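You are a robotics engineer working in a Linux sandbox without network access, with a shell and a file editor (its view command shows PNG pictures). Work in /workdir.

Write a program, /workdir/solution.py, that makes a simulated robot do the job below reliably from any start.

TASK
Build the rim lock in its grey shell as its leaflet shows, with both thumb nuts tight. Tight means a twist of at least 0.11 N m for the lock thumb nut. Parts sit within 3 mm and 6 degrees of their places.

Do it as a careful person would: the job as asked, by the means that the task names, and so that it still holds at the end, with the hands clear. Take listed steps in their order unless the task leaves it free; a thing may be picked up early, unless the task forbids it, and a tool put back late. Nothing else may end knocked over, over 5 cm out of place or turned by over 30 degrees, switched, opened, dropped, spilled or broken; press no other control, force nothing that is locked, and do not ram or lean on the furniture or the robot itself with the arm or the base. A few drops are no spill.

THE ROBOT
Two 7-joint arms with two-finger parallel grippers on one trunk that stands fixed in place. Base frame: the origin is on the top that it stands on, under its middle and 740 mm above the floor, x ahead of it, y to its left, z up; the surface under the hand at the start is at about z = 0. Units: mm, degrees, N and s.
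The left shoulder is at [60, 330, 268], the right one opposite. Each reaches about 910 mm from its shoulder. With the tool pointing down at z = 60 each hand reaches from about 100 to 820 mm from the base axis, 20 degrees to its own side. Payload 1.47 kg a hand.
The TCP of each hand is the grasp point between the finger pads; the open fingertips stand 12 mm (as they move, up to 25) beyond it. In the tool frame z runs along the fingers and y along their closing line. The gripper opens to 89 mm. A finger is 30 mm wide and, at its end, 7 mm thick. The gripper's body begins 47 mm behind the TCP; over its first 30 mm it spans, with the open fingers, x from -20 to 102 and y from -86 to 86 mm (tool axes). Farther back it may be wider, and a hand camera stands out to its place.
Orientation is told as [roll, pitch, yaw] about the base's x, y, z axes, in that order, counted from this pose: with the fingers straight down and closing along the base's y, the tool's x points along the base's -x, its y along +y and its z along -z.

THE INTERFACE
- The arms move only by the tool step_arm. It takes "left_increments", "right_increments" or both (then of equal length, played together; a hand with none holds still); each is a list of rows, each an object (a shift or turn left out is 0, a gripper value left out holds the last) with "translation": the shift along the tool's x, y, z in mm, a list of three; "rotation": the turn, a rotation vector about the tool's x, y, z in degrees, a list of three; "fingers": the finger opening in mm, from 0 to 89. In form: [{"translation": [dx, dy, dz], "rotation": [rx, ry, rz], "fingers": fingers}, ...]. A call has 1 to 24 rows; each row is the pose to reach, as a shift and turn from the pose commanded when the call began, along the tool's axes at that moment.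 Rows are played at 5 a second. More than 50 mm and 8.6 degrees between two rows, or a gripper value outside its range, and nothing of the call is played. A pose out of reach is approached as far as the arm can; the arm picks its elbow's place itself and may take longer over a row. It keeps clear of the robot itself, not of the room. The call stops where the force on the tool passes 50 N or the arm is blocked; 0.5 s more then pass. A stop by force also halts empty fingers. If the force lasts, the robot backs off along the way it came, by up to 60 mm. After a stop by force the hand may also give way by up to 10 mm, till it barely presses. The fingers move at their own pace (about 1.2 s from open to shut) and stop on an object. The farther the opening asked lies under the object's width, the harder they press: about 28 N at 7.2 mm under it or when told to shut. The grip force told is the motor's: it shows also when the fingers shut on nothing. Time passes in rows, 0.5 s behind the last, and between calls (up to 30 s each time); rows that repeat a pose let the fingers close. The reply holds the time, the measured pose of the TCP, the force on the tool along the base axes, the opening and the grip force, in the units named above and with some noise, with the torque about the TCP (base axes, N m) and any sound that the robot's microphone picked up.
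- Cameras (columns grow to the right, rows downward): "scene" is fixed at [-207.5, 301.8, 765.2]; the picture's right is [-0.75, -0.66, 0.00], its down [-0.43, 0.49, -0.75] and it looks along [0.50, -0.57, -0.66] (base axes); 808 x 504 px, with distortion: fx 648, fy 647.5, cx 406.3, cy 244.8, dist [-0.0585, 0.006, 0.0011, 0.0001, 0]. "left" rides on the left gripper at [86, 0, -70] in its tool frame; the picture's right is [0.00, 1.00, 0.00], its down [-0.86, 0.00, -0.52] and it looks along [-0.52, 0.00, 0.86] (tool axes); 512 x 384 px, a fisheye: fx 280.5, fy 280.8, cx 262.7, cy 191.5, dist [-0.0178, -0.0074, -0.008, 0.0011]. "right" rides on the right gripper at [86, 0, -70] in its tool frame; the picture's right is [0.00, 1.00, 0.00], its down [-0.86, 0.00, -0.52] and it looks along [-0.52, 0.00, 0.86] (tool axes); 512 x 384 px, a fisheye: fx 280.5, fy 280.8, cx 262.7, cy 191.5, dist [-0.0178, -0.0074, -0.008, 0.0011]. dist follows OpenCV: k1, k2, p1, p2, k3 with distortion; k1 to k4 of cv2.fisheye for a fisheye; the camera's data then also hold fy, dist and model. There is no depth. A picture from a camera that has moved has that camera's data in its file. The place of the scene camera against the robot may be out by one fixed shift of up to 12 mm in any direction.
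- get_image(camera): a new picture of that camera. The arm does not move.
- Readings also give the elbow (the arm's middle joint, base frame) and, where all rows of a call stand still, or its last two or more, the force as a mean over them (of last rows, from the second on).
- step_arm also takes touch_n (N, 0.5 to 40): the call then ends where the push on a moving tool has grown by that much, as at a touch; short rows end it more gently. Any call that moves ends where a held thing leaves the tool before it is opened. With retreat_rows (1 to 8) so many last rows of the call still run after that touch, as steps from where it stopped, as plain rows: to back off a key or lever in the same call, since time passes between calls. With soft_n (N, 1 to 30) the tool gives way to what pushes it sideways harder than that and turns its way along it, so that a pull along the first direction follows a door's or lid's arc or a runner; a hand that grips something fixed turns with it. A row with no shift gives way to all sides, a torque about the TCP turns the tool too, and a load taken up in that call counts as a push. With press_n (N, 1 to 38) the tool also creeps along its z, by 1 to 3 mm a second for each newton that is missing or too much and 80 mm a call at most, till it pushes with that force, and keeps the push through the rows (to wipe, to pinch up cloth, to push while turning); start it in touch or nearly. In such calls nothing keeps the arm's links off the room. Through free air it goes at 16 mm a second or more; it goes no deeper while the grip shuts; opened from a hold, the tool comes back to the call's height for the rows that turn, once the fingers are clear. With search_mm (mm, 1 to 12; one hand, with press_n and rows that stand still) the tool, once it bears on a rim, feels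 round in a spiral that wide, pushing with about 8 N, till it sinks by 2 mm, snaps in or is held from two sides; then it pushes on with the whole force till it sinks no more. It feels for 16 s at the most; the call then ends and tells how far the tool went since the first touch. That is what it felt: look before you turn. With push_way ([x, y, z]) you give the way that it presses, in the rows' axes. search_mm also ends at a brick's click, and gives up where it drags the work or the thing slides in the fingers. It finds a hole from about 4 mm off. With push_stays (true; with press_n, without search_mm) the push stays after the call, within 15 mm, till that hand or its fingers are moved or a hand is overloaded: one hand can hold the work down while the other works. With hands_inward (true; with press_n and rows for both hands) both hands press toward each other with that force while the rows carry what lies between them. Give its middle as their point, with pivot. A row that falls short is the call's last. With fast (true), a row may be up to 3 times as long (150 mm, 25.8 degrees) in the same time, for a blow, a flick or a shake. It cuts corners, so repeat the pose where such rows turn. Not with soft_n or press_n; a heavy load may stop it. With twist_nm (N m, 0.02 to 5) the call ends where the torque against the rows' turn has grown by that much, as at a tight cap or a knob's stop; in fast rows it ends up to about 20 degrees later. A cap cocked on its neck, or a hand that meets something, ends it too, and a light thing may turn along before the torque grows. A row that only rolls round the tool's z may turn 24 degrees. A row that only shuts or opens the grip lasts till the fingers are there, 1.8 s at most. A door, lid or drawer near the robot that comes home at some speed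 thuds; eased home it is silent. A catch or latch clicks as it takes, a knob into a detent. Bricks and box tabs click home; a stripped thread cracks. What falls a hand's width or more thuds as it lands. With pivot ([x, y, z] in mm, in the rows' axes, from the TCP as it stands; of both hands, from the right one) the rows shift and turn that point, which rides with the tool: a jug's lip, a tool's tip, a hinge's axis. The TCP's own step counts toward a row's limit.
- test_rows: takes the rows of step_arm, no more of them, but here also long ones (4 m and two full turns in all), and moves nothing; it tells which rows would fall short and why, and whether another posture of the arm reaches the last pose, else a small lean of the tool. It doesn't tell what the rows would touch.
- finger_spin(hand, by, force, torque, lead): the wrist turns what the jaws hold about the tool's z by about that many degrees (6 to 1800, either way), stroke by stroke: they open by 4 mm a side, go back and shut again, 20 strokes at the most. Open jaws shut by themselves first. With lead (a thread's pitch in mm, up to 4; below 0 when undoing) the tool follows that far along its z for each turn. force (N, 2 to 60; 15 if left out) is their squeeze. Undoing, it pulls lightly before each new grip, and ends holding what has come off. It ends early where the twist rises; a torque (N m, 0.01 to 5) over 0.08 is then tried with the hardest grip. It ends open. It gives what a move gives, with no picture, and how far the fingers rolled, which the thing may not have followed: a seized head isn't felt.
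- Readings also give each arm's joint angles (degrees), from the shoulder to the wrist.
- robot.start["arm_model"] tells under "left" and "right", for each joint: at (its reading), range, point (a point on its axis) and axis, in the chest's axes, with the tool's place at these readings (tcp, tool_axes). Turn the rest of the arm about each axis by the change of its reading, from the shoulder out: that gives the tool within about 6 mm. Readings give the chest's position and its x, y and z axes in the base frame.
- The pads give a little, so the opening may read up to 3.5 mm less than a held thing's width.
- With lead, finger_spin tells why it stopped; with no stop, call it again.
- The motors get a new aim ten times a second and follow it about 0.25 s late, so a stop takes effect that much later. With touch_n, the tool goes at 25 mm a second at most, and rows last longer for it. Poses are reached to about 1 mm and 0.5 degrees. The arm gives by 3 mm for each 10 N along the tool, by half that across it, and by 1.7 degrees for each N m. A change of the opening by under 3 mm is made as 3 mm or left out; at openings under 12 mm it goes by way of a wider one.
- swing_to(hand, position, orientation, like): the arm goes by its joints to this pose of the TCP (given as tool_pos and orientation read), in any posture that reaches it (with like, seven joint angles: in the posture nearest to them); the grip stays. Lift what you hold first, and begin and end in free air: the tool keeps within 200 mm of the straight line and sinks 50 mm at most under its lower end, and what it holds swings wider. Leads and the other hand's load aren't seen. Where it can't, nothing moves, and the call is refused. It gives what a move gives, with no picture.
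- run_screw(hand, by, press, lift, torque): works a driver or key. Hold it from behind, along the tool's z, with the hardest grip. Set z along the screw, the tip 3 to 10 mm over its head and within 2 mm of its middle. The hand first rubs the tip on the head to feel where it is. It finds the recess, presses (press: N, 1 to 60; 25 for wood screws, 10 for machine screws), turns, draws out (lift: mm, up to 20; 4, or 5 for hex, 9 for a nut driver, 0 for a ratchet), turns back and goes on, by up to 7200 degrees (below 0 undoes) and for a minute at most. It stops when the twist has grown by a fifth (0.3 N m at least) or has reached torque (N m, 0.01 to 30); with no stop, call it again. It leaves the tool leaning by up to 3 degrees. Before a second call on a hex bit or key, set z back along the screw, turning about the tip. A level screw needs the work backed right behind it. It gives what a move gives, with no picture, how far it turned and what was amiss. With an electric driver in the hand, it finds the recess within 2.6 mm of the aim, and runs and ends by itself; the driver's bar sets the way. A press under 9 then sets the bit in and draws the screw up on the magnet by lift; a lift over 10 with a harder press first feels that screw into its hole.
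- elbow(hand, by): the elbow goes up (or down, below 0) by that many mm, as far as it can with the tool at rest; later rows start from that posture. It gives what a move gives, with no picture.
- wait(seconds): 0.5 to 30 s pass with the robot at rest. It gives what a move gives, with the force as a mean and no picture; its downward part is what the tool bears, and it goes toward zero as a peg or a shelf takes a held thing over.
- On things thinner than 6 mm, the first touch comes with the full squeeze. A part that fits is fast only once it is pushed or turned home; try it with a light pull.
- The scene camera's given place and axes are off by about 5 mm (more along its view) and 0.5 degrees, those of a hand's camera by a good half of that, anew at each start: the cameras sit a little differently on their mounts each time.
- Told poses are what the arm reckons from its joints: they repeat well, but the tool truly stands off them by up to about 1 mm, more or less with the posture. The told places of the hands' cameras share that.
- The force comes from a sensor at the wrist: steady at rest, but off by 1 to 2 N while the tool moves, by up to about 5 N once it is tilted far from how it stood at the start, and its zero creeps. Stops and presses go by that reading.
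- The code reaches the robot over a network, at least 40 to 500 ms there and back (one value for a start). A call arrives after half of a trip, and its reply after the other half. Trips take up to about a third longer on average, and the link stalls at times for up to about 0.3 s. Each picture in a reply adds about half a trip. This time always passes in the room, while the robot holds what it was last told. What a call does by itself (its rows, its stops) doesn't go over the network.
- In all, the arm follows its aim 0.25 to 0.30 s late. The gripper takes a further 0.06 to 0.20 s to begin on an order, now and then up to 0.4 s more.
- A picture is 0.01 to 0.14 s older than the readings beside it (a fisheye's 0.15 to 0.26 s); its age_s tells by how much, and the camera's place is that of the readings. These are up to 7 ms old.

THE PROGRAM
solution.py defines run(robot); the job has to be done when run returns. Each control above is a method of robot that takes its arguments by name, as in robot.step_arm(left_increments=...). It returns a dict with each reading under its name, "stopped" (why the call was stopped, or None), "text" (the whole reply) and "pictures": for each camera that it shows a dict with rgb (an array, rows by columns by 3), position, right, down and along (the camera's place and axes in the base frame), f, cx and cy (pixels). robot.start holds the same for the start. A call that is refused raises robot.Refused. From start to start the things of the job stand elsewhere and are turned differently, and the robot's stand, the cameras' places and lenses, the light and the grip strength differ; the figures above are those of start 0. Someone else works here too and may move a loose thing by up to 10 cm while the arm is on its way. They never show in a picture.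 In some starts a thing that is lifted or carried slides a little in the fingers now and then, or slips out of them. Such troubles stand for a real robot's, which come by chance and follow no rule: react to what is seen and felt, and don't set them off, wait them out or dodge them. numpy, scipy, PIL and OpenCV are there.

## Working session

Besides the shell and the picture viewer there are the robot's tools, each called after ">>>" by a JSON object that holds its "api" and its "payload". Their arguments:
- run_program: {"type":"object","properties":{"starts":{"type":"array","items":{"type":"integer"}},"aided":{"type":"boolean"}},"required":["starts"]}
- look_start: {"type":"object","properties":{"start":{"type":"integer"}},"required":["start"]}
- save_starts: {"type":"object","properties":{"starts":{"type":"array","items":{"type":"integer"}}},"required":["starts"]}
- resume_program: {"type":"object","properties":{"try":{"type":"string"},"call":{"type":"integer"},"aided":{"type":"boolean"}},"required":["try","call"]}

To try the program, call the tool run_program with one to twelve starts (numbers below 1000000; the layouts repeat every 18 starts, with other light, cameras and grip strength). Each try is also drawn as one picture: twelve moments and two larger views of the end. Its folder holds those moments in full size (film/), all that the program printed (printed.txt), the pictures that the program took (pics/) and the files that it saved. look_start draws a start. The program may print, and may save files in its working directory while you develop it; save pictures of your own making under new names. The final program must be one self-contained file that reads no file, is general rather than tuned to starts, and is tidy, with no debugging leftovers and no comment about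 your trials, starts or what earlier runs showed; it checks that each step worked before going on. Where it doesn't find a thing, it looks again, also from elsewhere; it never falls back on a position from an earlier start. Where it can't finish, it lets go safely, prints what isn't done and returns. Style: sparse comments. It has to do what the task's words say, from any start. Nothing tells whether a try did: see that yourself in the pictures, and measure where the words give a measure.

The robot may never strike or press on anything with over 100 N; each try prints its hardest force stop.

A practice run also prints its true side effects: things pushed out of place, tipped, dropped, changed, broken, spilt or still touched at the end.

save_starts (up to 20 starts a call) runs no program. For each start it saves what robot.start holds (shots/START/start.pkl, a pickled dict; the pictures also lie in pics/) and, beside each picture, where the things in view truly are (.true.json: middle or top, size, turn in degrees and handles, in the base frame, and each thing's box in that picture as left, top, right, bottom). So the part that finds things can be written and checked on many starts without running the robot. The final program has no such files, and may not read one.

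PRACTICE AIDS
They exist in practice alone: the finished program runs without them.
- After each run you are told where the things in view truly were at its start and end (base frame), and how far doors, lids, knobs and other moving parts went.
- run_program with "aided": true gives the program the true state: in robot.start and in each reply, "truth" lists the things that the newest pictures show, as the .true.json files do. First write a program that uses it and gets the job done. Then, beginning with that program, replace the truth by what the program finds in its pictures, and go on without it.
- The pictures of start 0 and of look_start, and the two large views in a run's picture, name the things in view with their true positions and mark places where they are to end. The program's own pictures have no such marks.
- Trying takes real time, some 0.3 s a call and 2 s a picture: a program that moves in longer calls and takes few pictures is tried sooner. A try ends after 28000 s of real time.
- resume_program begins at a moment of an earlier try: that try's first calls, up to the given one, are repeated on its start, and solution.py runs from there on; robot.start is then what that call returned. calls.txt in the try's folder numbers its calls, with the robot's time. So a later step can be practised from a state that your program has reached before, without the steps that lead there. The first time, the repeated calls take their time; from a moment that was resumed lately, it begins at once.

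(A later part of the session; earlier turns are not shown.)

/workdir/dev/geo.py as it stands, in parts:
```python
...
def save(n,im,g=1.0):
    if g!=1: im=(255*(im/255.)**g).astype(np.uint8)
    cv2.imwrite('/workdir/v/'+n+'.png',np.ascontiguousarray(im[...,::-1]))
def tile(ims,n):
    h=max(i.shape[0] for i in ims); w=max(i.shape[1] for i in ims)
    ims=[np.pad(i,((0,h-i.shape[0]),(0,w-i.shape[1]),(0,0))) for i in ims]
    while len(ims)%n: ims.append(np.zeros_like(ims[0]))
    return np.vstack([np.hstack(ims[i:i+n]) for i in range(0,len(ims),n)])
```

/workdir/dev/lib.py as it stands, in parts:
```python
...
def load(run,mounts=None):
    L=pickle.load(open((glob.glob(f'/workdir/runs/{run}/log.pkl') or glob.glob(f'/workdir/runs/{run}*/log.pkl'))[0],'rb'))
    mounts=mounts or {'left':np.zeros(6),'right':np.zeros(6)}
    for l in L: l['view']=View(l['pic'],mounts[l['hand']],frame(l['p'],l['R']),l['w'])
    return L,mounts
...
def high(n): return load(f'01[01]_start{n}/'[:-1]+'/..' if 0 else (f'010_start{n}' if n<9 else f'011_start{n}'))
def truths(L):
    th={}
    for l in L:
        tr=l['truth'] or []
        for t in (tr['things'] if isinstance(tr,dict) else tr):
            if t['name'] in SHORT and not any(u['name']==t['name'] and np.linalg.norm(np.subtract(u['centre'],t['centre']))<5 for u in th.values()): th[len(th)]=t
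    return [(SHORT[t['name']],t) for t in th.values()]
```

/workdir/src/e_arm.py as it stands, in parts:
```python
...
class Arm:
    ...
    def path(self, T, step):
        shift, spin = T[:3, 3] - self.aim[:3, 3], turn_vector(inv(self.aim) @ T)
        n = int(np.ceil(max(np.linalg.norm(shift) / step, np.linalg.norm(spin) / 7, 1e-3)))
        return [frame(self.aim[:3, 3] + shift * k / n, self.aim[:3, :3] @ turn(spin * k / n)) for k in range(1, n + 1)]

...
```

```bash
cd /workdir; cat src/d_colour.py src/d_parts.py src/e_arm.py
```

```text
# ---------------------------------------------------------------- finding things by colour

TABLE, BRASS, COPPER, RED, GREY, DARK, WOOD, PAPER = range(8)


def ramp(x, low, high):
    return np.clip((x - low) / (high - low), 0, 1)


def tones(view):
    """Red against green, blue against green and brightness, as logarithms."""
    r, g, b = np.moveaxis(np.log(cv2.GaussianBlur(view.image, (0, 0), 0.6) + 2), 2, 0)
    return r - g, b - g, g


def table_tint(views):
    """The commonest tint in the views."""
    bins, counts = np.linspace(-0.6, 0.4, 201), 0
    for view in views:
        red, blue, light = tones(view)
        use = (view.clear > 0) & (light > 3.7) & (light < 5.3)
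        counts = counts + np.histogram2d(red[use], blue[use], (bins, bins))[0]
    return bins[list(np.unravel_index(ndimage.gaussian_filter(counts, 3).argmax(), counts.shape))] + 0.0025


def colours(view, tint):
    """For each pixel, how well it matches each of the colours, from 0 to 255. They are judged against the table."""
    if view.colours is None:
        red, blue, light = tones(view)
        table = (view.clear > 0) & (np.hypot(red - tint[0], blue - tint[1]) < 0.05) & (light > 3.5)
        own = [np.median(x[table]) for x in (red, blue, light)] if table.sum() > 3000 else [*tint, 4.8]
        red, blue, light = red - own[0], blue - own[1], light - own[2]
        glare = ramp(view.image[..., :2].min(2), 225, 250)
        brass = ramp(-blue - red, 0.06, 0.24) * ramp(blue, -1.7, -1.35)
        view.colours = (255 * np.dstack([
            ramp(np.hypot(red, blue), 0.14, 0.06) * (1 - glare),
            np.maximum(brass, 0.8 * glare),
            np.maximum(ramp(red, 0.5, 0.66) * ramp(-blue, 0.2, 0.35), ramp(view.image[..., 0], 215, 245) * ramp(red + blue, 0.05, 0.12) * ramp(red, 0.2, 0.3)),
            ramp(np.minimum(red, red + 1.5 * blue), 0.18, 0.45),
            ramp(np.minimum(red, blue), 0.015, 0.055) * ramp(red, 0.35, 0.22),
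            ramp(-light, 0.6, 1.1),
            ramp(red, 0.12, 0.22) * ramp(-blue, 0.02, 0.1) * (1 - brass),
            ramp(red, 0.04, 0.08) * ramp(red, 0.3, 0.2) * ramp(blue, -0.06, 0.0) * ramp(light, 0.0, 0.2)])).astype(np.uint8)
    return view.colours


class Chart:
    """The colours on a level plane, put together from the views that look most nearly straight down on each spot."""

    def __init__(self, views, tint, low, high, z, cell):
        self.low, self.cell = np.array(low, float), cell
        x, y = np.meshgrid(np.arange(low[0], high[0], cell), np.arange(low[1], high[1], cell))
        self.points = np.dstack([x, y, np.full_like(x, z)]).astype(np.float32)
        total, weights = np.zeros((*x.shape, 8), np.float32), np.zeros(x.shape, np.float32)
        self.bare = np.zeros(x.shape, np.float32)
        for view in views:
            uv, ray = view.pixels(self.points), view.eye - self.points
            distance = np.linalg.norm(ray, axis=2)
            seen = view.shows(uv) & (ray[..., 2] > 0.45 * distance)
            found = view.sample(uv, colours(view, tint)) / np.float32(255)
            weight = (seen * (ray[..., 2] / distance) ** 6 * (300 / distance) ** 4).astype(np.float32)
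            total += found * weight[..., None]
            weights += weight
            self.bare = np.maximum(self.bare, cv2.blur(found[..., TABLE] * seen, (2, 2)))
        self.seen = weights > 0
        self.colours = total / np.maximum(weights, 1e-12)[..., None]

    def matches(self, shape, poses, count=4):
        """The best places for the shape in any of these poses about the origin, as (score, pose), best first."""
        best, which = np.full(self.seen.shape, -1.0, np.float32), np.zeros(self.seen.shape, int)
        for k, T in enumerate(poses):
            score = sum(cv2.filter2D(np.ascontiguousarray(self.colours[..., colour]), -1, kernel, borderType=cv2.BORDER_CONSTANT)
                        for colour, kernel in stencil(shape, T, self.cell).items())
            which[score > best] = k
            best = np.maximum(best, score)
        rows, columns = np.nonzero((best == ndimage.maximum_filter(best, int(16 / self.cell) + 1)) & (best > 0.1))
        order = np.argsort(-best[rows, columns])[:count]
        return [(best[i, j], moved(poses[which[i, j]], self.points[i, j] * (1, 1, 0))) for i, j in zip(rows[order], columns[order])]


def stencil(shape, T, cell):
    """Weights for each colour that reward the shape's look from above and punish its main colour around it."""
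    patches = sorted(((apply(T, P), colour) for P, colour in shape.patches), key=lambda patch: patch[0][:, 2].max())
    half = int(max(np.abs(P[:, :2]).max() for P, _ in patches) / cell + 9 / cell) + 1
    size, fine = 2 * half + 1, 3
    top = np.zeros((size * fine, size * fine), np.uint8)
    for P, colour in patches:
        corners = ((P[:, :2] / cell + half + 0.5) * fine - 0.5) * 16
        cv2.fillConvexPoly(top, cv2.convexHull(corners.round().astype(np.int32)), 9 if colour is None else colour + 1, shift=4)
    away = cv2.distanceTransform((top == 0).astype(np.uint8), cv2.DIST_L2, 3) * cell / fine

    def share(mask):
        mask = cv2.resize(mask.astype(np.float32), (size, size), interpolation=cv2.INTER_AREA)
        return mask / max(mask.sum(), 1e-6)

    areas = {colour: np.sum(top == colour + 1) ** 0.5 for colour in range(8) if np.any(top == colour + 1)}
    kernels = {colour: share(top == colour + 1) * area / sum(areas.values()) for colour, area in areas.items()}
    kernels[max(areas, key=areas.get)] -= 0.8 * share((away > 2.5) & (away < 8))
    return kernels


# ---------------------------------------------------------------- the kit
# The shell's frame: origin in the middle of its floor, x away from the faceplate, y towards the latch.

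STUDS = ((-40.1, 3.0), (58.1, -28.0))


def shell_shape():
    shape = Shape(WOOD, 3).box(-100, 100, -75, 75, -19.5, -3)
    for x, side in itertools.product((-48, 48), (1, -1)):
        shape.solid(rect(x - 14, x + 14, *sorted((side * 56, side * 70))), -3, 7)
    shape.painted(GREY).solid(rect(-78, 78, -56, 56), -3, 0).solid(rect(75.1, 78, -56, 56), 0, 22)
    for side in (1, -1):
        shape.solid(rect(-75, 78, *sorted((side * 53.1, side * 56))), 0, 22)
        shape.line((78, side * 56, -3), (78, side * 56, 22)).line((-28, side * 56, -3), (28, side * 56, -3))
        shape.line((side * 78, -56, -3), (side * 78, 56, -3))
        shape.box(-21.7, -12.3, *sorted((33.1 + side * 4.6, 33.1 + side * 7.4)), 0, 7.8, False)
        shape.box(44.5, 75, *sorted((33.1 + side * 5.7, 33.1 + side * 8.5)), 0, 7.8, False)
    for x, y in ((78, 56), (75.1, 53.1)):
        shape.line((-75, -y, 22), (x, -y, 22)).line((x, -y, 22), (x, y, 22)).line((-75, y, 22), (x, y, 22))
    shape.ring(12, 4, 12.7, 7).ring(12, 4, 10.05, 7).tube(16, -28, 2.1, 0, 20, ends=(False, True))
    for x, y in STUDS:
        shape.tube(x, y, 4.3, 0, 22, ends=(True, False)).tube(x, y, 2.8, 22, 33, ends=(False, False))
    for y0, y1 in ((-56, -42.8), (-13.2, 23.2), (42.9, 56)):
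        shape.painted(BRASS).box(-78, -75.1, y0, y1, 0, 22, False)
    return shape


def leaflet_shape():
    """The sheet leans back on its stand; the frame lies in the middle of its lower edge."""
    shape = Shape(PAPER, 8).patch(rect(-211, 211, 0, 14), 1, PAPER).patch(rect(-211, 211, 14, 188), 0, None)
    for a, b in itertools.pairwise([(-211, 0, 0), (211, 0, 0), (211, 148, 268), (-211, 148, 268), (-211, 0, 0)]):
        shape.line(a, b)
    return shape


def leaflet_skin():
    face = [(x, 0.55 * z - 2, z) for x in np.linspace(-213, 213, 43) for z in np.linspace(0, 272, 32)]
    ends = [(x, y, z) for x in (-213, 213) for z in np.linspace(0, 272, 28) for y in np.arange(0.55 * z, 195, 10)]
    return np.array(face + ends + [(x, 195, z) for x in np.linspace(-213, 213, 29) for z in np.linspace(0, 272, 19)])


def dead_bolt_shape():
    shape = Shape(BRASS).box(-53.5, -14.3, -13.9, 13.9, 0, 16.5).box(-14.3, 54.2, -12.1, 12.1, 0, 2.9)
    return shape.ring(47.05, 0, 3.2, 2.9).painted(None).tube(4.85, -0.3, 2, 2.9, 16.4)


def lever_shape(colour, outer, inner):
    shape = Shape(colour).prism(rounded(-33.2, 33.2, -12.15, 12.15, 5.2), 0, 3)
    for hole in (circle(23.1, 0, 3.3, 12), rect(-24, -14.2, *outer), rect(-4.8, 2.8, *inner)):
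        shape.outline(hole, 3).patch(hole, 3.01, None)
    return shape


def latch_shape():
    shape = Shape(BRASS).prism([(-62.4, -8.9), (-32.5, -8.9), (-32.5, 8.9), (-50.5, 8.9)], 0, 16)
    return shape.box(-32.5, 62, -4.1, 4.1, 0, 11.2).box(54.6, 62, -17, -4.1, 0, 11.2)


def spring_shape():
    shape = Shape(RED, 1.5).box(-16.9, -13.2, -4.85, 4.85, 0, 9.7).box(13.2, 16.9, -4.85, 4.85, 0, 9.7)
    return shape.painted(None).solid(rect(-13.2, 13.2, -3, 3), 2, 8)


def follower_shape():
    body = rounded(-9.15, 9.15, -9.15, 9.15, 5)[:5] + circle(0, 0, 9.15, 20)[15:] + circle(0, 0, 9.15, 20)[:6] + rounded(-9.15, 9.15, -9.15, 9.15, 5)[15:]
    shape = Shape(GREY, 1.5).prism(body, 0, 19.7, False).outline(rect(-4.3, 4.3, -4.3, 4.3), 19.7)
    shape.solid(rect(-2.7, 2.7, 8.5, 22.2), 8, 16.3).outline(rect(-2.7, 2.7, 8.5, 22.2), 16.3)
    return shape.patch(rect(-4.3, 4.3, -4.3, 4.3), 19.71, DARK)


def cover_shape():
    shape = Shape(GREY, 3).box(-78.2, 78.2, -56.2, 56.2, 0, 2.8, False)
    for x, y in STUDS:
        shape.ring(x, y, 2.5, 2.8)
    return shape.painted(BRASS).tube(12, 4, 16.1, 2.8, 16).ring(12, 4, 6.6, 16).patch(circle(12, 4, 6.6), 16.01, None)


def nut_shape():
    shape = Shape(BRASS, 1.5).tube(0, 0, 9.65, 4.8, 14).solid(circle(0, 0, 6, 8), 0, 4.8)
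    return shape.ring(0, 0, 2.5, 14).patch(circle(0, 0, 2.5), 14.01, DARK)


def knob_shape():
    shape = Shape(None).box(-3.9, 3.9, -3.9, 3.9, 0, 31.8).painted(BRASS).tube(0, 0, 10.7, 31.8, 45, ends=(True, False))
    return shape.tube(0, 0, 19.4, 51.4, 60.8, 23.4).tube(0, 0, 23.4, 60.8, 71, 20.1, (False, True)).solid(circle(0, 0, 12, 8), 71, 75)


# ---------------------------------------------------------------- the arms

def wrist_turn(base, T):
    """The tool's turn away from the wrist's middle, at which the camera is on the side away from the shoulder."""
    axis = np.cross(UP, -T[:3, 2])
    upright = turn(-unit(axis) * np.degrees(np.arccos(np.clip(-T[2, 2], -1, 1)))) @ T[:3, :3]
    return wrap(bearing(upright[:, 0]) - bearing(T[:3, 3] - 150 * T[:3, 2] - base))


class Link:
    """The connection to the robot, with its newest readings."""

    def __init__(self, robot):
        self.robot, self.readings = robot, robot.start

    def call(self, name, **arguments):
        self.readings = getattr(self.robot, name)(**arguments)
        return self.readings


class Arm:
    """One arm: its kinematics, its moves and its camera. aim is the pose last commanded."""

    def __init__(self, link, name):
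        self.link, self.name = link, name
        start = link.robot.start
        model, chest = start["arm_model"][name], frame(start["chest position"], np.array(start["chest axes"]).T)
        self.zero, self.limits = np.array(model["at"]), np.array(model["range"])
        self.pivots, self.axes = apply(chest, model["point"]), unit(np.array(model["axis"]) @ chest[:3, :3].T)
        self.home = chest @ frame(model["tcp"], Rotation.from_matrix(np.array(model["tool_axes"]).T).as_matrix())
        self.base = self.pivots[0] * (1, 1, 0)
        self.sense = np.sign(self.axes[0, 2])
        self.mount = np.zeros(6)
        self.aim = self.pose

    def read(self, key):
        return self.link.readings[f"{self.name}_{key}"]

    @property
    def pose(self):
        roll, pitch, yaw = self.read("orientation")
        return frame(self.read("tool_pos"), tool(yaw, pitch, roll))

    @property
    def width(self):
        return self.read("gripper_width")

    @property
    def joints(self):
        return np.array(self.read("joint angles"))

    @property
    def force(self):
        return np.array(self.link.readings.get(f"{self.name}_mean force", self.read("ft_force")))

    def forward(self, q):
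        """The tool's pose at these joint angles, with the joints' places and axes."""
        T, pivots, axes = np.eye(4), [], []
        for R, pivot, axis in zip(turn(self.axes * (q - self.zero)[:, None]), self.pivots, self.axes):
            pivots.append(apply(T, pivot))
            axes.append(T[:3, :3] @ axis)
            T = T @ frame(pivot - R @ pivot, R)
        return T @ self.home, np.array(pivots), np.array(axes)

    def posture(self, T):
        """Joint angles for this pose with the elbow up and every joint off its end, or None."""
        azimuth = bearing(T[:3, 3] - 150 * T[:3, 2] - self.base)
        q = np.array([azimuth * self.sense, 0, 0, 125, 0, 55, -wrist_turn(self.base, T) * self.sense])
        free = [0, 1, 3, 4, 5, 6]
        for _ in range(40):
            at, pivots, axes = self.forward(q)
            error = np.r_[T[:3, 3] - at[:3, 3], 4 * turn_vector(T[:3, :3] @ at[:3, :3].T)]
            if np.abs(error).max() < 0.2:
                low, high = (self.limits + [[10, -10], [8, -8], [0, 0], [42, -2.5], [95, -95], [108, -20], [22, -22]]).T
                return q if np.all((low < q) & (q < high)) else None
            J = np.vstack([np.radians(np.cross(axes, at[:3, 3] - pivots)).T, 4 * axes.T])[:, free]
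            step = np.linalg.solve(J.T @ J + 0.02 * np.eye(6), J.T @ error)
            q[free] += step * min(1, 25 / np.abs(step).max())
        return None

    def rows(self, poses, fingers=None):
        rows = []
        for T in poses:
            step = untwist(inv(self.aim) @ T)
            rows.append({"translation": step[:3].tolist(), "rotation": step[3:].tolist()})
            if fingers is not None:
                rows[-1]["fingers"] = float(np.clip(fingers, 0, 89))
        return rows

    def play(self, poses, fingers=None, **options):
        """Moves through the poses. Returns why it was stopped, if it was."""
        for k in range(0, len(poses), 24):
            part = poses[k:k + 24]
            reply = self.link.call("step_arm", **{f"{self.name}_increments": self.rows(part, fingers)}, **options)
            distance, angle = gap(self.pose, part[-1])
            if reply["stopped"] or distance > 12 or angle > 3 or "press_n" in options:
                self.aim = self.pose
                return reply["stopped"] or ("fell short" if "press_n" not in options else None)
            self.aim = part[-1]
        return None

    def path(self, T, step):
        shift, spin = T[:3, 3] - self.aim[:3, 3], turn_vector(inv(self.aim) @ T)
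        n = int(np.ceil(max(np.linalg.norm(shift) / step, np.linalg.norm(spin) / 7, 1e-3)))
        return [frame(self.aim[:3, 3] + shift * k / n, self.aim[:3, :3] @ turn(spin * k / n)) for k in range(1, n + 1)]

    def line(self, T, fingers=None, step=25, rest=1, **options):
        return self.play(self.path(T, step) + [T] * rest, fingers, **options)

    def grip(self, width, rows=2):
        self.play([self.aim] * rows, width)

    def swing(self, T, q):
        angles = Rotation.from_matrix(T[:3, :3] @ DOWN).as_euler("xyz", degrees=True)
        reply = self.link.call("swing_to", hand=self.name, position=T[:3, 3].tolist(), orientation=angles.tolist(), like=q.tolist())
        self.aim = self.pose if reply["stopped"] or gap(self.pose, T)[0] > 4 else T
        return reply["stopped"]

    def look(self):
        picture = self.link.robot.get_image(camera=self.name)["pictures"][self.name]
        return View(picture, self.mount, self.pose, self.width)


CAMERA = np.array([86.0, 0.0, -70.0])


def viewing(point, R, distance, slant=31.0):
    """The tool pose, turned as R, whose camera has the point at this distance, slant degrees off the tool's z."""
    ray = np.array([-np.sin(np.radians(slant)), 0, np.cos(np.radians(slant))])
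    return frame(point - R @ (CAMERA + ray * distance), R)
```

```bash
cd /workdir; cat dev/hooks.py dev/lib.py dev/t1.py dev/x3.py dev/x1.py; sed -n 1,60p dev/geo.py
```

```text
import pickle, time
LOG=[]; TAG=['']
np.set_printoptions(precision=2,suppress=True,linewidth=160)
_look=Arm.look
def _logged(self,tag=None):
    r=self.link.robot.get_image(camera=self.name); pic=r['pictures'][self.name]; T=self.pose
    LOG.append(dict(tag=tag or TAG[0],hand=self.name,pic=pic,p=T[:3,3],R=T[:3,:3],w=self.width,q=self.joints,truth=r.get('truth'),mount=self.mount.copy()))
    return View(pic,self.mount,T,self.width)
Arm.look=_logged
def dump(): pickle.dump(LOG,open('log.pkl','wb'))
def err(a): return untwist(inv(a.aim)@a.pose)
def extra(r): return {k:v for k,v in r.items() if k not in ('text','truth','pictures','chest position','chest axes') and not k.startswith(('left_','right_'))}
import glob,pickle,json,sys,time
for _f in sorted(glob.glob('/workdir/src/*.py')): exec(compile(open(_f).read(),_f,'exec'))
from geo import save,tile,grid
np.set_printoptions(precision=2,suppress=True,linewidth=160)
def load(run,mounts=None):
    L=pickle.load(open((glob.glob(f'/workdir/runs/{run}/log.pkl') or glob.glob(f'/workdir/runs/{run}*/log.pkl'))[0],'rb'))
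    mounts=mounts or {'left':np.zeros(6),'right':np.zeros(6)}
    for l in L: l['view']=View(l['pic'],mounts[l['hand']],frame(l['p'],l['R']),l['w'])
    return L,mounts
def draw(view,things,z=3,crop=True,g=0.7,size=None,others=()):
    pts=[]
    for i,(s,T) in enumerate(things):
        _,P,uv,n=view.edges(s,T,[t for j,t in enumerate(things) if j!=i]+list(others)); pts.append(uv)
    allp=np.vstack(pts); h,w=view.rgb.shape[:2]
    x0,y0,x1,y1=0,0,w,h
    if crop and len(allp):
        x0,y0=np.maximum(allp.min(0)-12,0).astype(int); x1,y1=np.minimum(allp.max(0)+12,(w,h)).astype(int)
    if size: z=size/max(x1-x0,y1-y0)
    im=cv2.resize((255*(view.rgb[y0:y1,x0:x1]/255.)**g).astype(np.uint8),None,fx=z,fy=z,interpolation=cv2.INTER_CUBIC)
    cols=[(255,0,255),(0,255,255),(255,0,0),(0,255,0),(0,0,255),(255,255,0)]
    for i,uv in enumerate(pts):
        for u,v in (uv-(x0,y0)+0.5)*z-0.5: cv2.circle(im,(int(round(u)),int(round(v))),1,cols[i%6],-1)
    return im
def fitdims(make,prm,free,sets,reaches=(4,3,2,2,1.5,1.5),psig=(5,5,0.0,0,0,5)):
    """sets: list of [T, views]; per-view slack is free"""
    prm=dict(prm); counts=[]; orig=Shape.count
    def rec(self,l): counts.append(orig(self,l)); return counts[-1]
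    Shape.count=rec; make(**prm)
    def build(p):
        it=iter(counts); Shape.count=lambda self,l: next(it); s=make(**p); return s
    views=[v for _,vs in sets for v in vs]; nf=len(free); p0=dict(prm)
    sigma=np.r_[[3.]*nf,list(psig)*len(sets),([0.25]*3+[0.04]*3)*len(views)]
    for reach in reaches:
        s=build(prm); ds=[build({**prm,k:prm[k]+0.01}) for k in free]; rows=[];offs=[];ws=[]; i=0
        for j,(T,vs) in enumerate(sets):
            for v in vs:
                idx,P,uv,n=v.edges(s,T)
                if len(P):
                    off,st=v.nearest_edges(uv,n,reach); pull=v.pull(P,uv,n); J=np.zeros((len(P),len(sigma))); eye=apply(inv(T),v.eye)
                    for k,d in enumerate(ds):
                        e=d.edges(eye)[0]
                        if len(e)==len(s.edges(eye)[0]): J[:,k]=np.sum((apply(T,e[idx])-P)/0.01*pull,1)
                    J[:,nf+6*j:nf+6*j+6]=motion_rows(P,pull,T); o=nf+6*len(sets)+6*i; J[:,o:o+6]=-motion_rows(P,pull,v.pose)
                    rows.append(J);offs.append(off);ws.append(edge_weight(st))
                i+=1
        state=np.r_[[prm[k]-p0[k] for k in free],np.zeros(6*len(sets)),np.concatenate([v.slack for v in views])]
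        st=robust_step(np.vstack(rows),np.concatenate(offs),np.concatenate(ws),state,sigma,reach/2)
        for k,key in enumerate(free): prm[key]+=st[k]
        for j in range(len(sets)): sets[j][0]=sets[j][0]@twist(st[nf+6*j:nf+6*j+6])
        for i,v in enumerate(views): o=nf+6*len(sets)+6*i; v.slack+=st[o:o+6]
    Shape.count=orig
    print({k:round(float(prm[k]),2) for k in free})
    return prm
SHORT={'dead bolt':'dead bolt','brass lock lever':'brass lever','black lock lever':'black lever','copper lock lever':'copper lever','latch bolt':'latch','lock follower':'follower','latch spring':'spring','lock cover':'cover','door knob':'knob','lock thumb nut':'nut','rim lock leaflet':'leaflet'}
def high(n): return load(f'01[01]_start{n}/'[:-1]+'/..' if 0 else (f'010_start{n}' if n<9 else f'011_start{n}'))
def truths(L):
    th={}
    for l in L:
        tr=l['truth'] or []
        for t in (tr['things'] if isinstance(tr,dict) else tr):
            if t['name'] in SHORT and not any(u['name']==t['name'] and np.linalg.norm(np.subtract(u['centre'],t['centre']))<5 for u in th.values()): th[len(th)]=t
    return [(SHORT[t['name']],t) for t in th.values()]
from lib import *
P={'shell':(shell_shape(),20,4,360,6),'leaflet':(leaflet_shape(),2,4,360,3),'dead bolt':(dead_bolt_shape(),12,2,360,10),'latch':(latch_shape(),12,2,360,6),'spring':(spring_shape(),12,2,180,15),'nut':(nut_shape(),12,2,1,1),
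'brass lever':(lever_shape(BRASS,(-2.9,5),(-2.7,6.9)),19,2,360,12),'black lever':(lever_shape(DARK,(-3.5,2.7),(-5.1,3.8)),19,2,360,12),'copper lever':(lever_shape(COPPER,(-2.9,3.4),(-4.3,5.2)),19,2,360,12),'follower':(follower_shape(),19,2,360,30),'cover':(cover_shape(),20,4,360,8),'knob':(knob_shape(),66,2,1,1)}
for n in map(int,sys.argv[1:]):
    L,_=high(n); V=[l['view'] for l in L]; th=truths(L); t0=time.time(); tint=table_tint(V); C={}; out=[]
    for name,(s,z,cell,sym,step) in P.items():
        if (z,cell) not in C: C[z,cell]=Chart(V,tint,(-60,-860),(800,400),z,cell)
        m=C[z,cell].matches(s,[flat(0,0,0,a) for a in range(0,sym,step)],6)
        good=[];bad=[]
        for sc,T in m:
            c=T[:2,3] if name!='leaflet' else apply(T,[0,94,0])[:2]
            ok=name=='shell' and not good or any(k==name and np.linalg.norm(c-t['centre'][:2])<14 for k,t in th)
            (good if ok else bad).append(sc)
        out.append(f"{name[:5]} {'/'.join('%.2f'%g for g in good) or 'MISS'}|{bad[0] if bad else 0:.2f}")
    print(n,' '.join(out),round(time.time()-t0))
def run(robot):
    link=Link(robot); A=Arm(link,'right'); L=Arm(link,'left')
    def sw(a,T,tag=None):
        q=a.posture(T)
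        if q is None: print('no posture',T[:3,3]); return
        try: s=a.swing(T,q)
        except robot.Refused as e: print('refused',e); return
        if tag: a.look(tag)
    def polar(a,az,r,z,lean): return frame(a.base+heading(az)*r+UP*z,tool(az+180,lean))
    for a in (L,A): a.line(raised(a.aim,max(0,370-a.aim[2,3])),step=45,rest=0)
    sw(L,polar(L,45,330,420,0))
    for az in (-75,-30,15,60): sw(A,polar(A,az,250,320,12),'high')
    for az in (65,35,5,-25,-55): sw(A,polar(A,az,470,320,22),'high')
    print(link.readings['time_s'])
    dump()
def run(robot):
    link=Link(robot); A=Arm(link,'right'); L=Arm(link,'left')
    def sw(a,T,tag=None):
        q=a.posture(T)
        if q is None: print('no posture',T[:3,3]); return
        t=link.readings['time_s']; t0=time.time()
        try: s=a.swing(T,q)
        except robot.Refused as e: print('refused',e); return
        print(tag,round(link.readings['time_s']-t,1),round(time.time()-t0,1),s,T[:3,3],err(a),a.joints-q)
        if tag: a.look(tag)
    sw(L,frame((380,300,330),tool(150)))
    sw(A,frame((380,-330,250),tool(180))); print(extra(link.readings))
    c=np.array([350,-250,30.])
    for yaw,pitch,roll in ((90,0,0),(90,25,0),(130,-10,0),(180,0,0),(180,25,0),(180,-15,0),(180,5,20),(180,5,-20),(230,10,0),(270,0,0),(270,25,0),(270,-15,0)):
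        sw(A,viewing(c,tool(yaw,pitch,roll),185,25),'shell')
    sw(A,frame((380,-500,200),tool(150)))
    sw(A,frame((200,-720,60),tool(110)))
    for w in (89,60,47,34,24,10,0):
        A.line(frame((200,-720,45),tool(110)),w,rest=5); A.look('mask'); f0=A.force
        s=A.line(frame((200,-720,5),tool(110)),step=2,touch_n=3)
        print(w,A.width,'touch',A.pose[:3,3],reach_of_tips(w),A.force-f0,s,link.readings['time_s'])
        link.call('wait',seconds=0.5); print('   ',A.pose[:3,3],A.force-f0)
    print(link.readings['text'])
    A.line(frame((200,-720,150),tool(110)))
    sw(A,frame((300,-60,200),tool(180)))
    sw(A,frame((300,-60,120),tool(180)))
    for w in (24,):
        A.grip(w,5)
        for ya in (180,135,270):
            sw(A,frame((300,-60,120),tool(ya)))
            sw(L,frame((300,110,200),tool(270,-30)))
            sw(L,viewing(np.array([300,-60,120.]),tool(270,-40),190,42),'grip'); LOG[-1]['other']=(A.pose,A.width)
            sw(L,frame((300,110,200),tool(270,-30)))
    dump()
import numpy as np, cv2, pickle
from scipy.spatial.transform import Rotation as Rot
def camR(pic): return np.stack([pic['right'],pic['down'],pic['along']],1)
def project(pic,P,dc=None):
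    R=camR(pic); t=np.array(pic['position'],float)
    if dc is not None:
        t=t+R@dc[:3]; R=R@Rot.from_rotvec(dc[3:6]).as_matrix()
    q=(P-t)@R
    r=np.hypot(q[...,0],q[...,1]); th=np.arctan2(r,q[...,2]); k=pic['dist']; t2=th*th
    td=th*(1+t2*(k[0]+t2*(k[1]+t2*(k[2]+t2*k[3]))))
    s=td/np.maximum(r,1e-9)
    return np.stack([pic['cx']+pic['f']*s*q[...,0],pic['cy']+pic['fy']*s*q[...,1]],-1)
def ortho(pic,c,yaw,z,hw,hh,res=0.2,dc=None):
    u=np.arange(-hw,hw,res)+res/2; v=-(np.arange(-hh,hh,res)+res/2)
    U,V=np.meshgrid(u,v); a=np.radians(yaw)
    P=np.stack([c[0]+U*np.cos(a)-V*np.sin(a),c[1]+U*np.sin(a)+V*np.cos(a),np.full_like(U,z)],-1)
    uv=project(pic,P,dc).astype(np.float32)
    return cv2.remap(pic['rgb'],uv[...,0],uv[...,1],cv2.INTER_CUBIC)
def grid(im,hw,hh,res,step=10):
    im=im.copy()
    for x in range(-int(hw//step)*step,int(hw)+1,step):
        X=int((x+hw)/res); cv2.line(im,(X,0),(X,8),(255,255,0),1); cv2.putText(im,str(x),(X-8,20),0,0.35,(255,255,0),1)
        for y in range(-int(hh//step)*step,int(hh)+1,step):
            Y=int((hh-y)/res); cv2.circle(im,(X,Y),1,(0,255,255),-1)
    for y in range(-int(hh//step)*step,int(hh)+1,step):
        Y=int((hh-y)/res); cv2.putText(im,str(y),(2,Y+4),0,0.35,(255,255,0),1)
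    return im
def save(n,im,g=1.0):
    if g!=1: im=(255*(im/255.)**g).astype(np.uint8)
    cv2.imwrite('/workdir/v/'+n+'.png',np.ascontiguousarray(im[...,::-1]))
def tile(ims,n):
    h=max(i.shape[0] for i in ims); w=max(i.shape[1] for i in ims)
    ims=[np.pad(i,((0,h-i.shape[0]),(0,w-i.shape[1]),(0,0))) for i in ims]
    while len(ims)%n: ims.append(np.zeros_like(ims[0]))
    return np.vstack([np.hstack(ims[i:i+n]) for i in range(0,len(ims),n)])
```

View /workdir/start0/pics/000_scene.png

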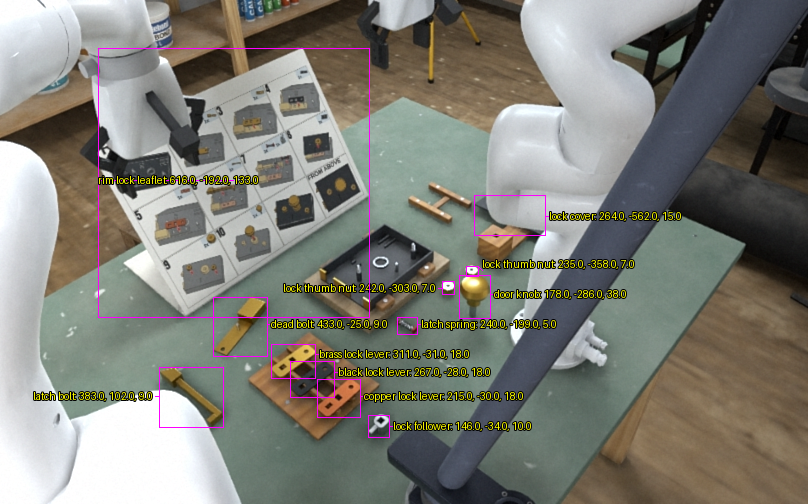

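```bash
cd /workdir/dev; cat t2.py; python - <<'E'
from lib import *
L,_=high(0)
for k,t in truths(L): print(k,t)
lay=pickle.load(open('layouts.pkl','rb'))
print(type(lay), list(lay)[:3] if isinstance(lay,dict) else len(lay))
for n in range(18):
    L,_=high(n)
    print(n,' '.join(f"{k[:6]}({t['centre'][0]:.0f},{t['centre'][1]:.0f},{t['centre'][2]:.0f})" for k,t in sorted(truths(L),key=lambda x:x[0])))
E
```

```text
from g4 import *
from f1 import shell
from scipy.optimize import minimize
prm=dict(xf=-78,xi=-75,xb=78,w=56,t=3,h=22,rx=12,ry=4,ro=12.7,ri=10,rh=7,px=16,py=-28,pr=2.3,s1x=-40,s2x=58,sr=4.4,tr=2.9,c=23.2,d=42.8,g0=-22,g1=-12,gy=33,gw=4.6,gt=2.8,gh=8,c0=45,cw=5.7,bx0=-78,bx1=78,by0=-56,by1=56)
im=pickle.load(open('panels.pkl','rb'))[0]
pts=[((-78,56,22),(233,113)),((78,56,22),(869,287)),((78,-56,22),(706,634)),((78,-56,-3),(704,708)),((-78,-56,-3),(64,531)),((12,4,7),(521,420)),((-40,3,0),(308,376)),((58,-28,0),(664,585))]
P=np.array([p+(1,) for p,_ in pts],float); uv=np.array([q for _,q in pts],float)
A=np.linalg.lstsq(P,uv,rcond=None)[0]; print(A,P@A-uv)
g=cv2.GaussianBlur(im.astype(np.float32).mean(2),(0,0),1.5); dark=(cv2.GaussianBlur(g,(0,0),5)-g)/ (cv2.GaussianBlur(g,(0,0),5)+20)
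eye=np.cross(A[:3,0],A[:3,1]); eye=unit(eye)*np.sign(eye[2])*1e5
def vis(s,T,oth=()):
    Q=apply(T,s.edges(apply(inv(T),eye))[0]); k=np.ones(len(Q),bool)
    for ss,TT in [(s,T),*oth]: k&=~ss.hides(apply(inv(TT),Q),apply(inv(TT),eye))
    return Q[k]
def sc(Q,A): uv=Q@A[:3]+A[3]; return -ndimage.map_coordinates(dark,uv.T[::-1],order=1).mean()
S=shell(**prm); Q=vis(S,np.eye(4)); Q=Q[Q[:,2]>-3.5]
sca=np.array([[.01],[.01],[.05],[1]])
r=minimize(lambda d:sc(Q,A+d.reshape(4,2)*sca),np.zeros(8),method='Powell'); A=A+r.x.reshape(4,2)*sca; print(A,r.fun)
La=latch(x0=-62.5,xb=-50.5,xh=-32.5,y0=-9,y1=9,h=16.5,r0=-4,r1=4,rh=12,k0=54.5,ky=-17,kh=12)
out=cv2.resize(im,None,fx=2,fy=2,interpolation=cv2.INTER_CUBIC)
def dr(Q,c):
    for u,v in (Q@A[:3]+A[3])*2+0.5: cv2.circle(out,(int(u),int(v)),2,c,-1)
dr(Q,(0,255,255))
for s,x0,f in ((La,[-26.5,0],lambda p:flat(p[0],33,p[1])),(spring(),[55,22],lambda p:flat(p[0],33,p[1])),(foll(al=12,xa=9,ya=9,yb=9,c=8),[0,25],lambda p:flat(12,4,p[1],p[0])),(dead(x1=54,h=16.5),[-31,0],lambda p:flat(p[0],-28,p[1])),(lever(),[-7,9],lambda p:flat(p[0],-28,p[1]))):
    best=min(((sc(vis(s,f([x0[0]+a,x0[1]+b]),[(S,np.eye(4))]),A),x0[0]+a,x0[1]+b) for a in np.arange(-6,6,.5) for b in np.arange(-5,6,.5)))
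    print(best); dr(vis(s,f(best[1:]),[(S,np.eye(4))]),(255,0,255))
save('a',out[150:1500,50:1800])
dead bolt {'name': 'dead bolt', 'centre': [433.0, -25.0, 9.0], 'size': [107.0, 28.0, 17.0], 'yaw': 108.0, 'tilt': 0, 'foot_top_z': [0.0, 17.0]}
brass lever {'name': 'brass lock lever', 'centre': [311.0, -31.0, 18.0], 'size': [66.0, 24.0, 3.0], 'yaw': -94.0, 'tilt': 0, 'foot_top_z': [16.0, 19.0]}
black lever {'name': 'black lock lever', 'centre': [267.0, -28.0, 18.0], 'size': [66.0, 24.0, 3.0], 'yaw': -93.0, 'tilt': 0, 'foot_top_z': [16.0, 19.0]}
copper lever {'name': 'copper lock lever', 'centre': [215.0, -30.0, 18.0], 'size': [66.0, 24.0, 3.0], 'yaw': -90.0, 'tilt': 0, 'foot_top_z': [16.0, 19.0]}
latch {'name': 'latch bolt', 'centre': [383.0, 102.0, 9.0], 'size': [124.0, 26.0, 17.0], 'yaw': -177.0, 'tilt': 0, 'foot_top_z': [0.0, 17.0]}
follower {'name': 'lock follower', 'centre': [146.0, -34.0, 10.0], 'size': [18.0, 31.0, 20.0], 'yaw': 1.0, 'tilt': 0, 'foot_top_z': [0.0, 20.0]}
spring {'name': 'latch spring', 'centre': [240.0, -199.0, 5.0], 'size': [34.0, 10.0, 10.0], 'yaw': -176.0, 'tilt': 0, 'foot_top_z': [0.0, 10.0]}
cover {'name': 'lock cover', 'centre': [264.0, -562.0, 15.0], 'size': [156.0, 112.0, 16.0], 'yaw': 2.0, 'tilt': 7, 'foot_top_z': [0.0, 30.0]}
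knob {'name': 'door knob', 'centre': [178.0, -286.0, 38.0], 'size': [47.0, 47.0, 75.0], 'yaw': -8.0, 'tilt': 0, 'foot_top_z': [0.0, 75.0]}
nut {'name': 'lock thumb nut', 'centre': [235.0, -358.0, 7.0], 'size': [19.0, 19.0, 14.0], 'yaw': -152.0, 'tilt': 0, 'foot_top_z': [0.0, 14.0]}
nut {'name': 'lock thumb nut', 'centre': [242.0, -303.0, 7.0], 'size': [19.0, 19.0, 14.0], 'yaw': -34.0, 'tilt': 0, 'foot_top_z': [0.0, 14.0]}
leaflet {'name': 'rim lock leaflet', 'centre': [616.0, -192.0, 133.0], 'size': [420.0, 193.0, 265.0], 'yaw': -90.0, 'tilt': 0, 'foot_top_z': [0.0, 265.0]}
<class 'dict'> [0, 1, 2]
0 black (267,-28,18) brass (311,-31,18) copper(215,-30,18) cover(264,-562,15) dead b(433,-25,9) follow(146,-34,10) knob(178,-286,38) latch(383,102,9) leafle(616,-192,133) nut(235,-358,7) nut(242,-303,7) spring(240,-199,5)
1 black (269,-21,18) brass (325,-30,18) copper(214,-24,18) cover(377,-500,20) dead b(376,106,9) follow(149,-65,10) knob(197,-139,38) latch(417,-108,9) leafle(609,-335,133) nut(119,-217,7) nut(458,-293,7) spring(216,-216,5)
2 black (266,-28,18) brass (322,-33,18) copper(215,-30,18) cover(247,-556,16) dead b(463,-216,9) follow(252,-354,10) knob(460,-396,38) latch(211,122,9) leafle(626,-241,133) nut(397,-615,7) nut(138,-232,7) spring(218,-297,5)
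3 black (260,-35,18) brass (316,-29,18) copper(215,-30,18) cover(382,-521,19) dead b(264,81,9) follow(466,-162,10) knob(460,-385,38) latch(123,-188,9) leafle(619,-250,133) nut(227,-344,7) nut(225,-258,7) spring(189,-586,5)
4 black (265,-32,18) brass (315,-27,18) copper(216,-27,18) cover(389,-539,17) dead b(381,56,9) follow(439,-398,10) knob(163,-206,38) latch(425,-47,9) leafle(613,-294,133) nut(244,-162,7) nut(211,-288,7) spring(298,-414,5)
5 black (132,-37,18) brass (120,31,18) copper(130,-85,18) cover(670,76,15) dead b(371,168,9) follow(187,165,10) knob(355,-182,38) latch(66,132,9) leafle(363,320,133) nut(509,42,7) nut(459,-65,7) spring(577,-140,5)
6 black (273,-127,18) brass (327,-130,18) copper(215,-130,18) cover(359,-634,18) dead b(82,-156,9) follow(210,-205,10) knob(231,-351,38) latch(388,-12,9) leafle(602,-324,133) nut(224,-408,7) nut(241,-461,7) spring(452,-322,5)
7 black (225,-128,18) brass (272,-128,18) copper(177,-128,18) cover(369,-673,15) dead b(340,-95,9) follow(145,-413,10) knob(397,-448,38) latch(413,-243,9) leafle(565,-342,133) nut(192,-239,7) nut(436,-374,7) spring(56,-93,5)
8 black (272,-37,18) brass (318,-30,18) copper(222,-37,18) cover(429,-541,16) dead b(268,77,9) follow(105,-408,10) knob(250,-383,38) latch(509,117,9) leafle(610,-232,133) nut(467,-185,7) nut(317,-437,7) spring(137,-244,5)
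9 black (259,-222,18) brass (318,-222,18) copper(211,-239,18) cover(400,-675,20) dead b(428,-48,9) follow(175,-475,10) knob(56,-602,38) latch(236,-108,9) leafle(596,-356,133) nut(481,-725,7) nut(216,-530,7) spring(138,-545,5)
10 black (260,-23,18) brass (323,-25,18) copper(215,-30,18) cover(404,-499,20) dead b(195,-155,9) follow(234,-277,10) knob(219,-337,38) latch(489,67,9) leafle(619,-252,133) nut(159,-390,7) nut(114,-233,7) spring(352,-395,5)
11 black (261,-30,18) brass (328,-24,18) copper(215,-30,18) cover(389,-416,17) dead b(189,-214,9) follow(144,-424,10) knob(360,-583,38) latch(342,102,9) leafle(604,-202,133) nut(175,-323,7) nut(308,-516,7) spring(142,-102,5)
12 black (271,-23,18) brass (325,-30,18) copper(215,-30,18) cover(394,-571,16) dead b(267,97,9) follow(150,-94,10) knob(187,-641,38) latch(394,-23,9) leafle(619,-250,133) nut(122,-233,7) nut(199,-282,7)
13 black (261,-133,18) brass (322,-134,18) copper(208,-133,18) cover(415,-671,8) dead b(497,11,9) follow(226,-342,10) knob(191,-241,38) latch(443,-142,9) leafle(614,-339,133) nut(112,-446,7) nut(477,-518,7) spring(306,-544,5)
14 black (278,-135,18) brass (334,-120,18) copper(223,-129,18) cover(128,-548,8) dead b(392,-113,9) follow(463,-175,10) knob(189,-411,38) latch(639,-129,9) leafle(576,-431,133) nut(322,-486,7) nut(217,-313,9) spring(231,-321,5)
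15 black (269,-127,18) brass (322,-128,18) copper(212,-138,18) cover(425,-535,20) dead b(451,-81,9) follow(472,-399,10) knob(155,-486,38) latch(422,-204,9) leafle(619,-350,133) nut(244,-478,7) nut(232,-342,7) spring(98,-152,5)
16 black (256,-21,18) brass (324,-23,18) copper(216,-25,18) cover(453,-545,16) dead b(397,-115,9) follow(205,-197,10) knob(311,-509,38) latch(542,29,9) leafle(608,-236,133) nut(366,-393,7) nut(164,-468,7) spring(386,-9,5)
17 black (279,-33,18) brass (333,-40,18) copper(232,-39,18) cover(395,-563,15) dead b(82,-164,9) follow(436,112,10) knob(190,-143,38) latch(431,-79,9) leafle(612,-255,133) nut(164,-350,7) nut(466,-399,7) spring(204,-253,5)
```

```bash
cd /workdir; cat dev/x2.py; cat runs/008_start2/printed.txt | cut -c1-220 | sed -n 1,40p; ls runs; python - <<'E'
import sys; sys.path.insert(0,'dev')
from lib import *
L,_=load('008_start2')
M=[l for l in L if l['tag']=='mask']
ims=[]
for l in M[::2]:
    v=l['view']; im=v.rgb.copy(); e=cv2.morphologyEx(v.clear,cv2.MORPH_GRADIENT,np.ones((2,2),np.uint8)); im[e>0]=(255,0,255); ims.append(im[150:])
save('a',tile(ims,2),0.7)
E
```

```text
def run(robot):
    link=Link(robot); A=Arm(link,'right'); L=Arm(link,'left')
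    def sw(a,T):
        q=a.posture(T)
        if q is None:
            print('no posture',T[:3,3]); 
            ang=Rotation.from_matrix(T[:3,:3]@DOWN).as_euler('xyz',degrees=True)
            link.call('swing_to',hand=a.name,position=T[:3,3].tolist(),orientation=ang.tolist()); a.aim=T; return
        a.swing(T,q)
    sw(L,frame((380,300,330),tool(150)))
    Z=np.array([0.87,0,-0.493]); X=np.array([0.493,0,0.87]); R=np.stack([X,np.cross(Z,X),Z],1)
    sw(A,frame((420,-250,200),tool(180)))
    P=lambda y,z: np.array([560+(z-80)*0.57,y,z])
    A.line(moved(viewing(P(-247,115),R,102,18),-Z*60),rest=2)
    for y,z in ((-247,115),(-265,115),(-235,120),(-147,115),(-347,115),(-147,190),(-247,190)):
        print(A.line(viewing(P(y,z),R,102,18),rest=3,touch_n=5),A.joints); A.look('leaf'); A.look('leaf')
    A.line(moved(A.aim,-Z*60))
    dump()
None 2.9 1.8 None [380. 300. 330.] [-0.01 -0.22  0.   -0.1  -0.    0.  ] [-0.66 -0.    0.4   0.04  0.3   0.06 -0.36]
None 3.6 2.3 None [ 380. -330.  250.] [-0.3  0.4  0.3  0.1 -0.  -0. ] [-0.99 -0.11  0.7   0.12  0.5  -0.02 -0.59]
{'stopped': None, 'time_s': 6.5}
shell 3.1 2.2 None [ 350.   -242.18  127.67] [ 0.32  0.4   0.17  0.   -0.1   0.1 ] [ 0.16 -0.1  -0.3   0.12  0.   -0.02 -0.03]
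shell 1.8 1.0 None [ 350.   -201.64  115.21] [-0.35 -0.1   0.18 -0.06  0.2  -0.09] [-1.82  0.22  1.9  -0.17  0.26  0.04 -0.17]
shell 3.0 1.8 None [ 355.95 -257.1   127.54] [ 0.13 -0.19 -0.19 -0.17  0.2   0.2 ] [ 0.08  0.02  0.   -0.04 -0.3   0.06  0.49]
shell 1.9 1.0 None [ 342.18 -250.    127.67] [ 0.02 -0.5  -0.03  0.    0.1  -0.2 ] [ 0.38 -0.09 -0.3   0.11 -0.3  -0.13  0.09]
no posture [ 301.64 -250.    115.21]
shell 1.5 0.9 None [ 367.73 -250.    126.36] [ 0.33  0.2   0.18 -0.    0.2  -0.  ] [ 3.5  -0.12 -3.5   0.23 -0.58 -0.32  0.52]
shell 2.1 1.0 None [ 334.22 -216.6   120.75] [ 0.5  -0.24 -0.21  0.11 -0.06 -0.13] [-0.26  0.02  0.2  -0.03  0.17 -0.02 -0.35]
shell 2.6 1.5 None [ 334.22 -283.4   120.75] [-0.05  0.15  0.42  0.1  -0.09  0.03] [ 0.49  0.12 -0.6  -0.06 -0.38 -0.02  0.22]
shell 1.8 1.0 None [ 334.15 -268.89  124.83] [ 0.56  0.02 -0.18  0.12 -0.1  -0.1 ] [ 0.37  0.2  -0.4  -0.23 -0.33  0.15  0.13]
shell 1.7 0.8 None [ 350.   -257.82  127.67] [-0.08  0.6  -0.53  0.1   0.2  -0.2 ] [ 0.22  0.07 -0.4  -0.11  0.1   0.13 -0.37]
shell 2.1 1.0 None [ 350.   -298.36  115.21] [-0.14 -0.3  -0.27 -0.04  0.    0.09] [ 1.31 -0.06 -1.4   0.16 -0.58 -0.19  0.53]
shell 2.6 1.3 None [ 350.   -232.27  126.36] [ 0.08  0.2  -0.37 -0.05  0.1  -0.19] [-0.87 -0.06  0.8  -0.01  0.43 -0.14 -0.55]
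None 3.1 1.6 None [ 380. -500.  200.] [ 0.17 -0.91 -0.2   0.1   0.2  -0.1 ] [ 1.18 -0.21 -1.    0.17 -0.3  -0.27  0.29]
None 1.8 1.0 None [ 200. -720.   60.] [-0.58 -0.74  0.4   0.   -0.2  -0.  ] [ 1.66  0.05 -1.5  -0.11  0.3   0.25 -0.14]
89 88.8 touch [ 200.  -719.8   11.8] 12.008927622589937 [ 0.31 -0.07  0.35] stopped in row 18 (right hand): the force on the tool changed by as much as was asked; the commanded pose now lies on the row's line, as far alo
    [ 200.  -719.7   11.8] [0.24 0.02 0.31]
60 60.0 touch [ 200.3 -720.3   21. ] 20.833060108555337 [ 0.29 -0.15  0.68] stopped in row 14 (right hand): the force on the tool changed by as much as was asked; the commanded pose now lies on the row's line, as far alo
    [ 200.2 -720.3   21. ] [ 0.17 -0.21  0.47]
47 46.8 touch [ 199.8 -720.    22.8] 23.054217551482182 [ 0.04 -0.48  0.39] stopped in row 13 (right hand): the force on the tool changed by as much as was asked; the commanded pose now lies on the row's line, as far alo
    [ 199.7 -719.9   22.8] [ 0.06 -0.28  0.25]
34 33.9 touch [ 199.6 -720.6   24.4] 24.415071441651165 [ 0.04 -0.15  0.87] stopped in row 13 (right hand): the force on the tool changed by as much as was asked; the commanded pose now lies on the row's line, as far alo
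    [ 199.6 -720.6   24.4] [ 0.16 -0.31  0.57]
24 24.0 touch [ 200.9 -719.3   24.8] 24.918120870983927 [ 0.17 -0.08  0.28] stopped in row 12 (right hand): the force on the tool changed by as much as was asked; the commanded pose now lies on the row's line, as far alo
    [ 200.8 -719.2   24.8] [ 0.13 -0.1   0.19]
10 9.9 touch [ 200.  -720.2   25. ] 24.85435260760991 [-0.17  0.08  0.57] stopped in row 12 (right hand): the force on the tool changed by as much as was asked; the commanded pose now lies on the row's line, as far along
    [ 200.  -720.2   25. ] [-0.13  0.22  0.6 ]
0 0.0 touch [ 199.2 -720.1   24. ] 24.258639865002145 [0.14 0.22 0.73] stopped in row 12 (right hand): the force on the tool changed by as much as was asked; the commanded pose now lies on the row's line, as far along as
    [ 199.2 -720.1   24.1] [0.05 0.2  0.46]
time_s: 84.0
left_tool_pos: [380.2, 300.0, 329.6]
left_orientation: [0.1, 0.0, 149.9]
left_ft_force: [-0.1, 0.3, 0.1]
left_mean force: [0.0, 0.3, 0.13]
left_ft_torque: [-0.04, -0.01, 0.0]
left_gripper_width: 88.8
left_gripper_force: 0.1
left_joint angles: [4.7, -30.7, 0.4, 128.6, 0.3, 82.2, -25.1]
002_start1
003_start0
004_start0
005_start0
007_start2
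008_start2
009_start0
010_start0
010_start1
010_start2
010_start3
010_start4
010_start5
010_start6
010_start7
010_start8
011_start10
011_start11
011_start12
011_start13
011_start14
011_start15
011_start16
011_start17
011_start9
```

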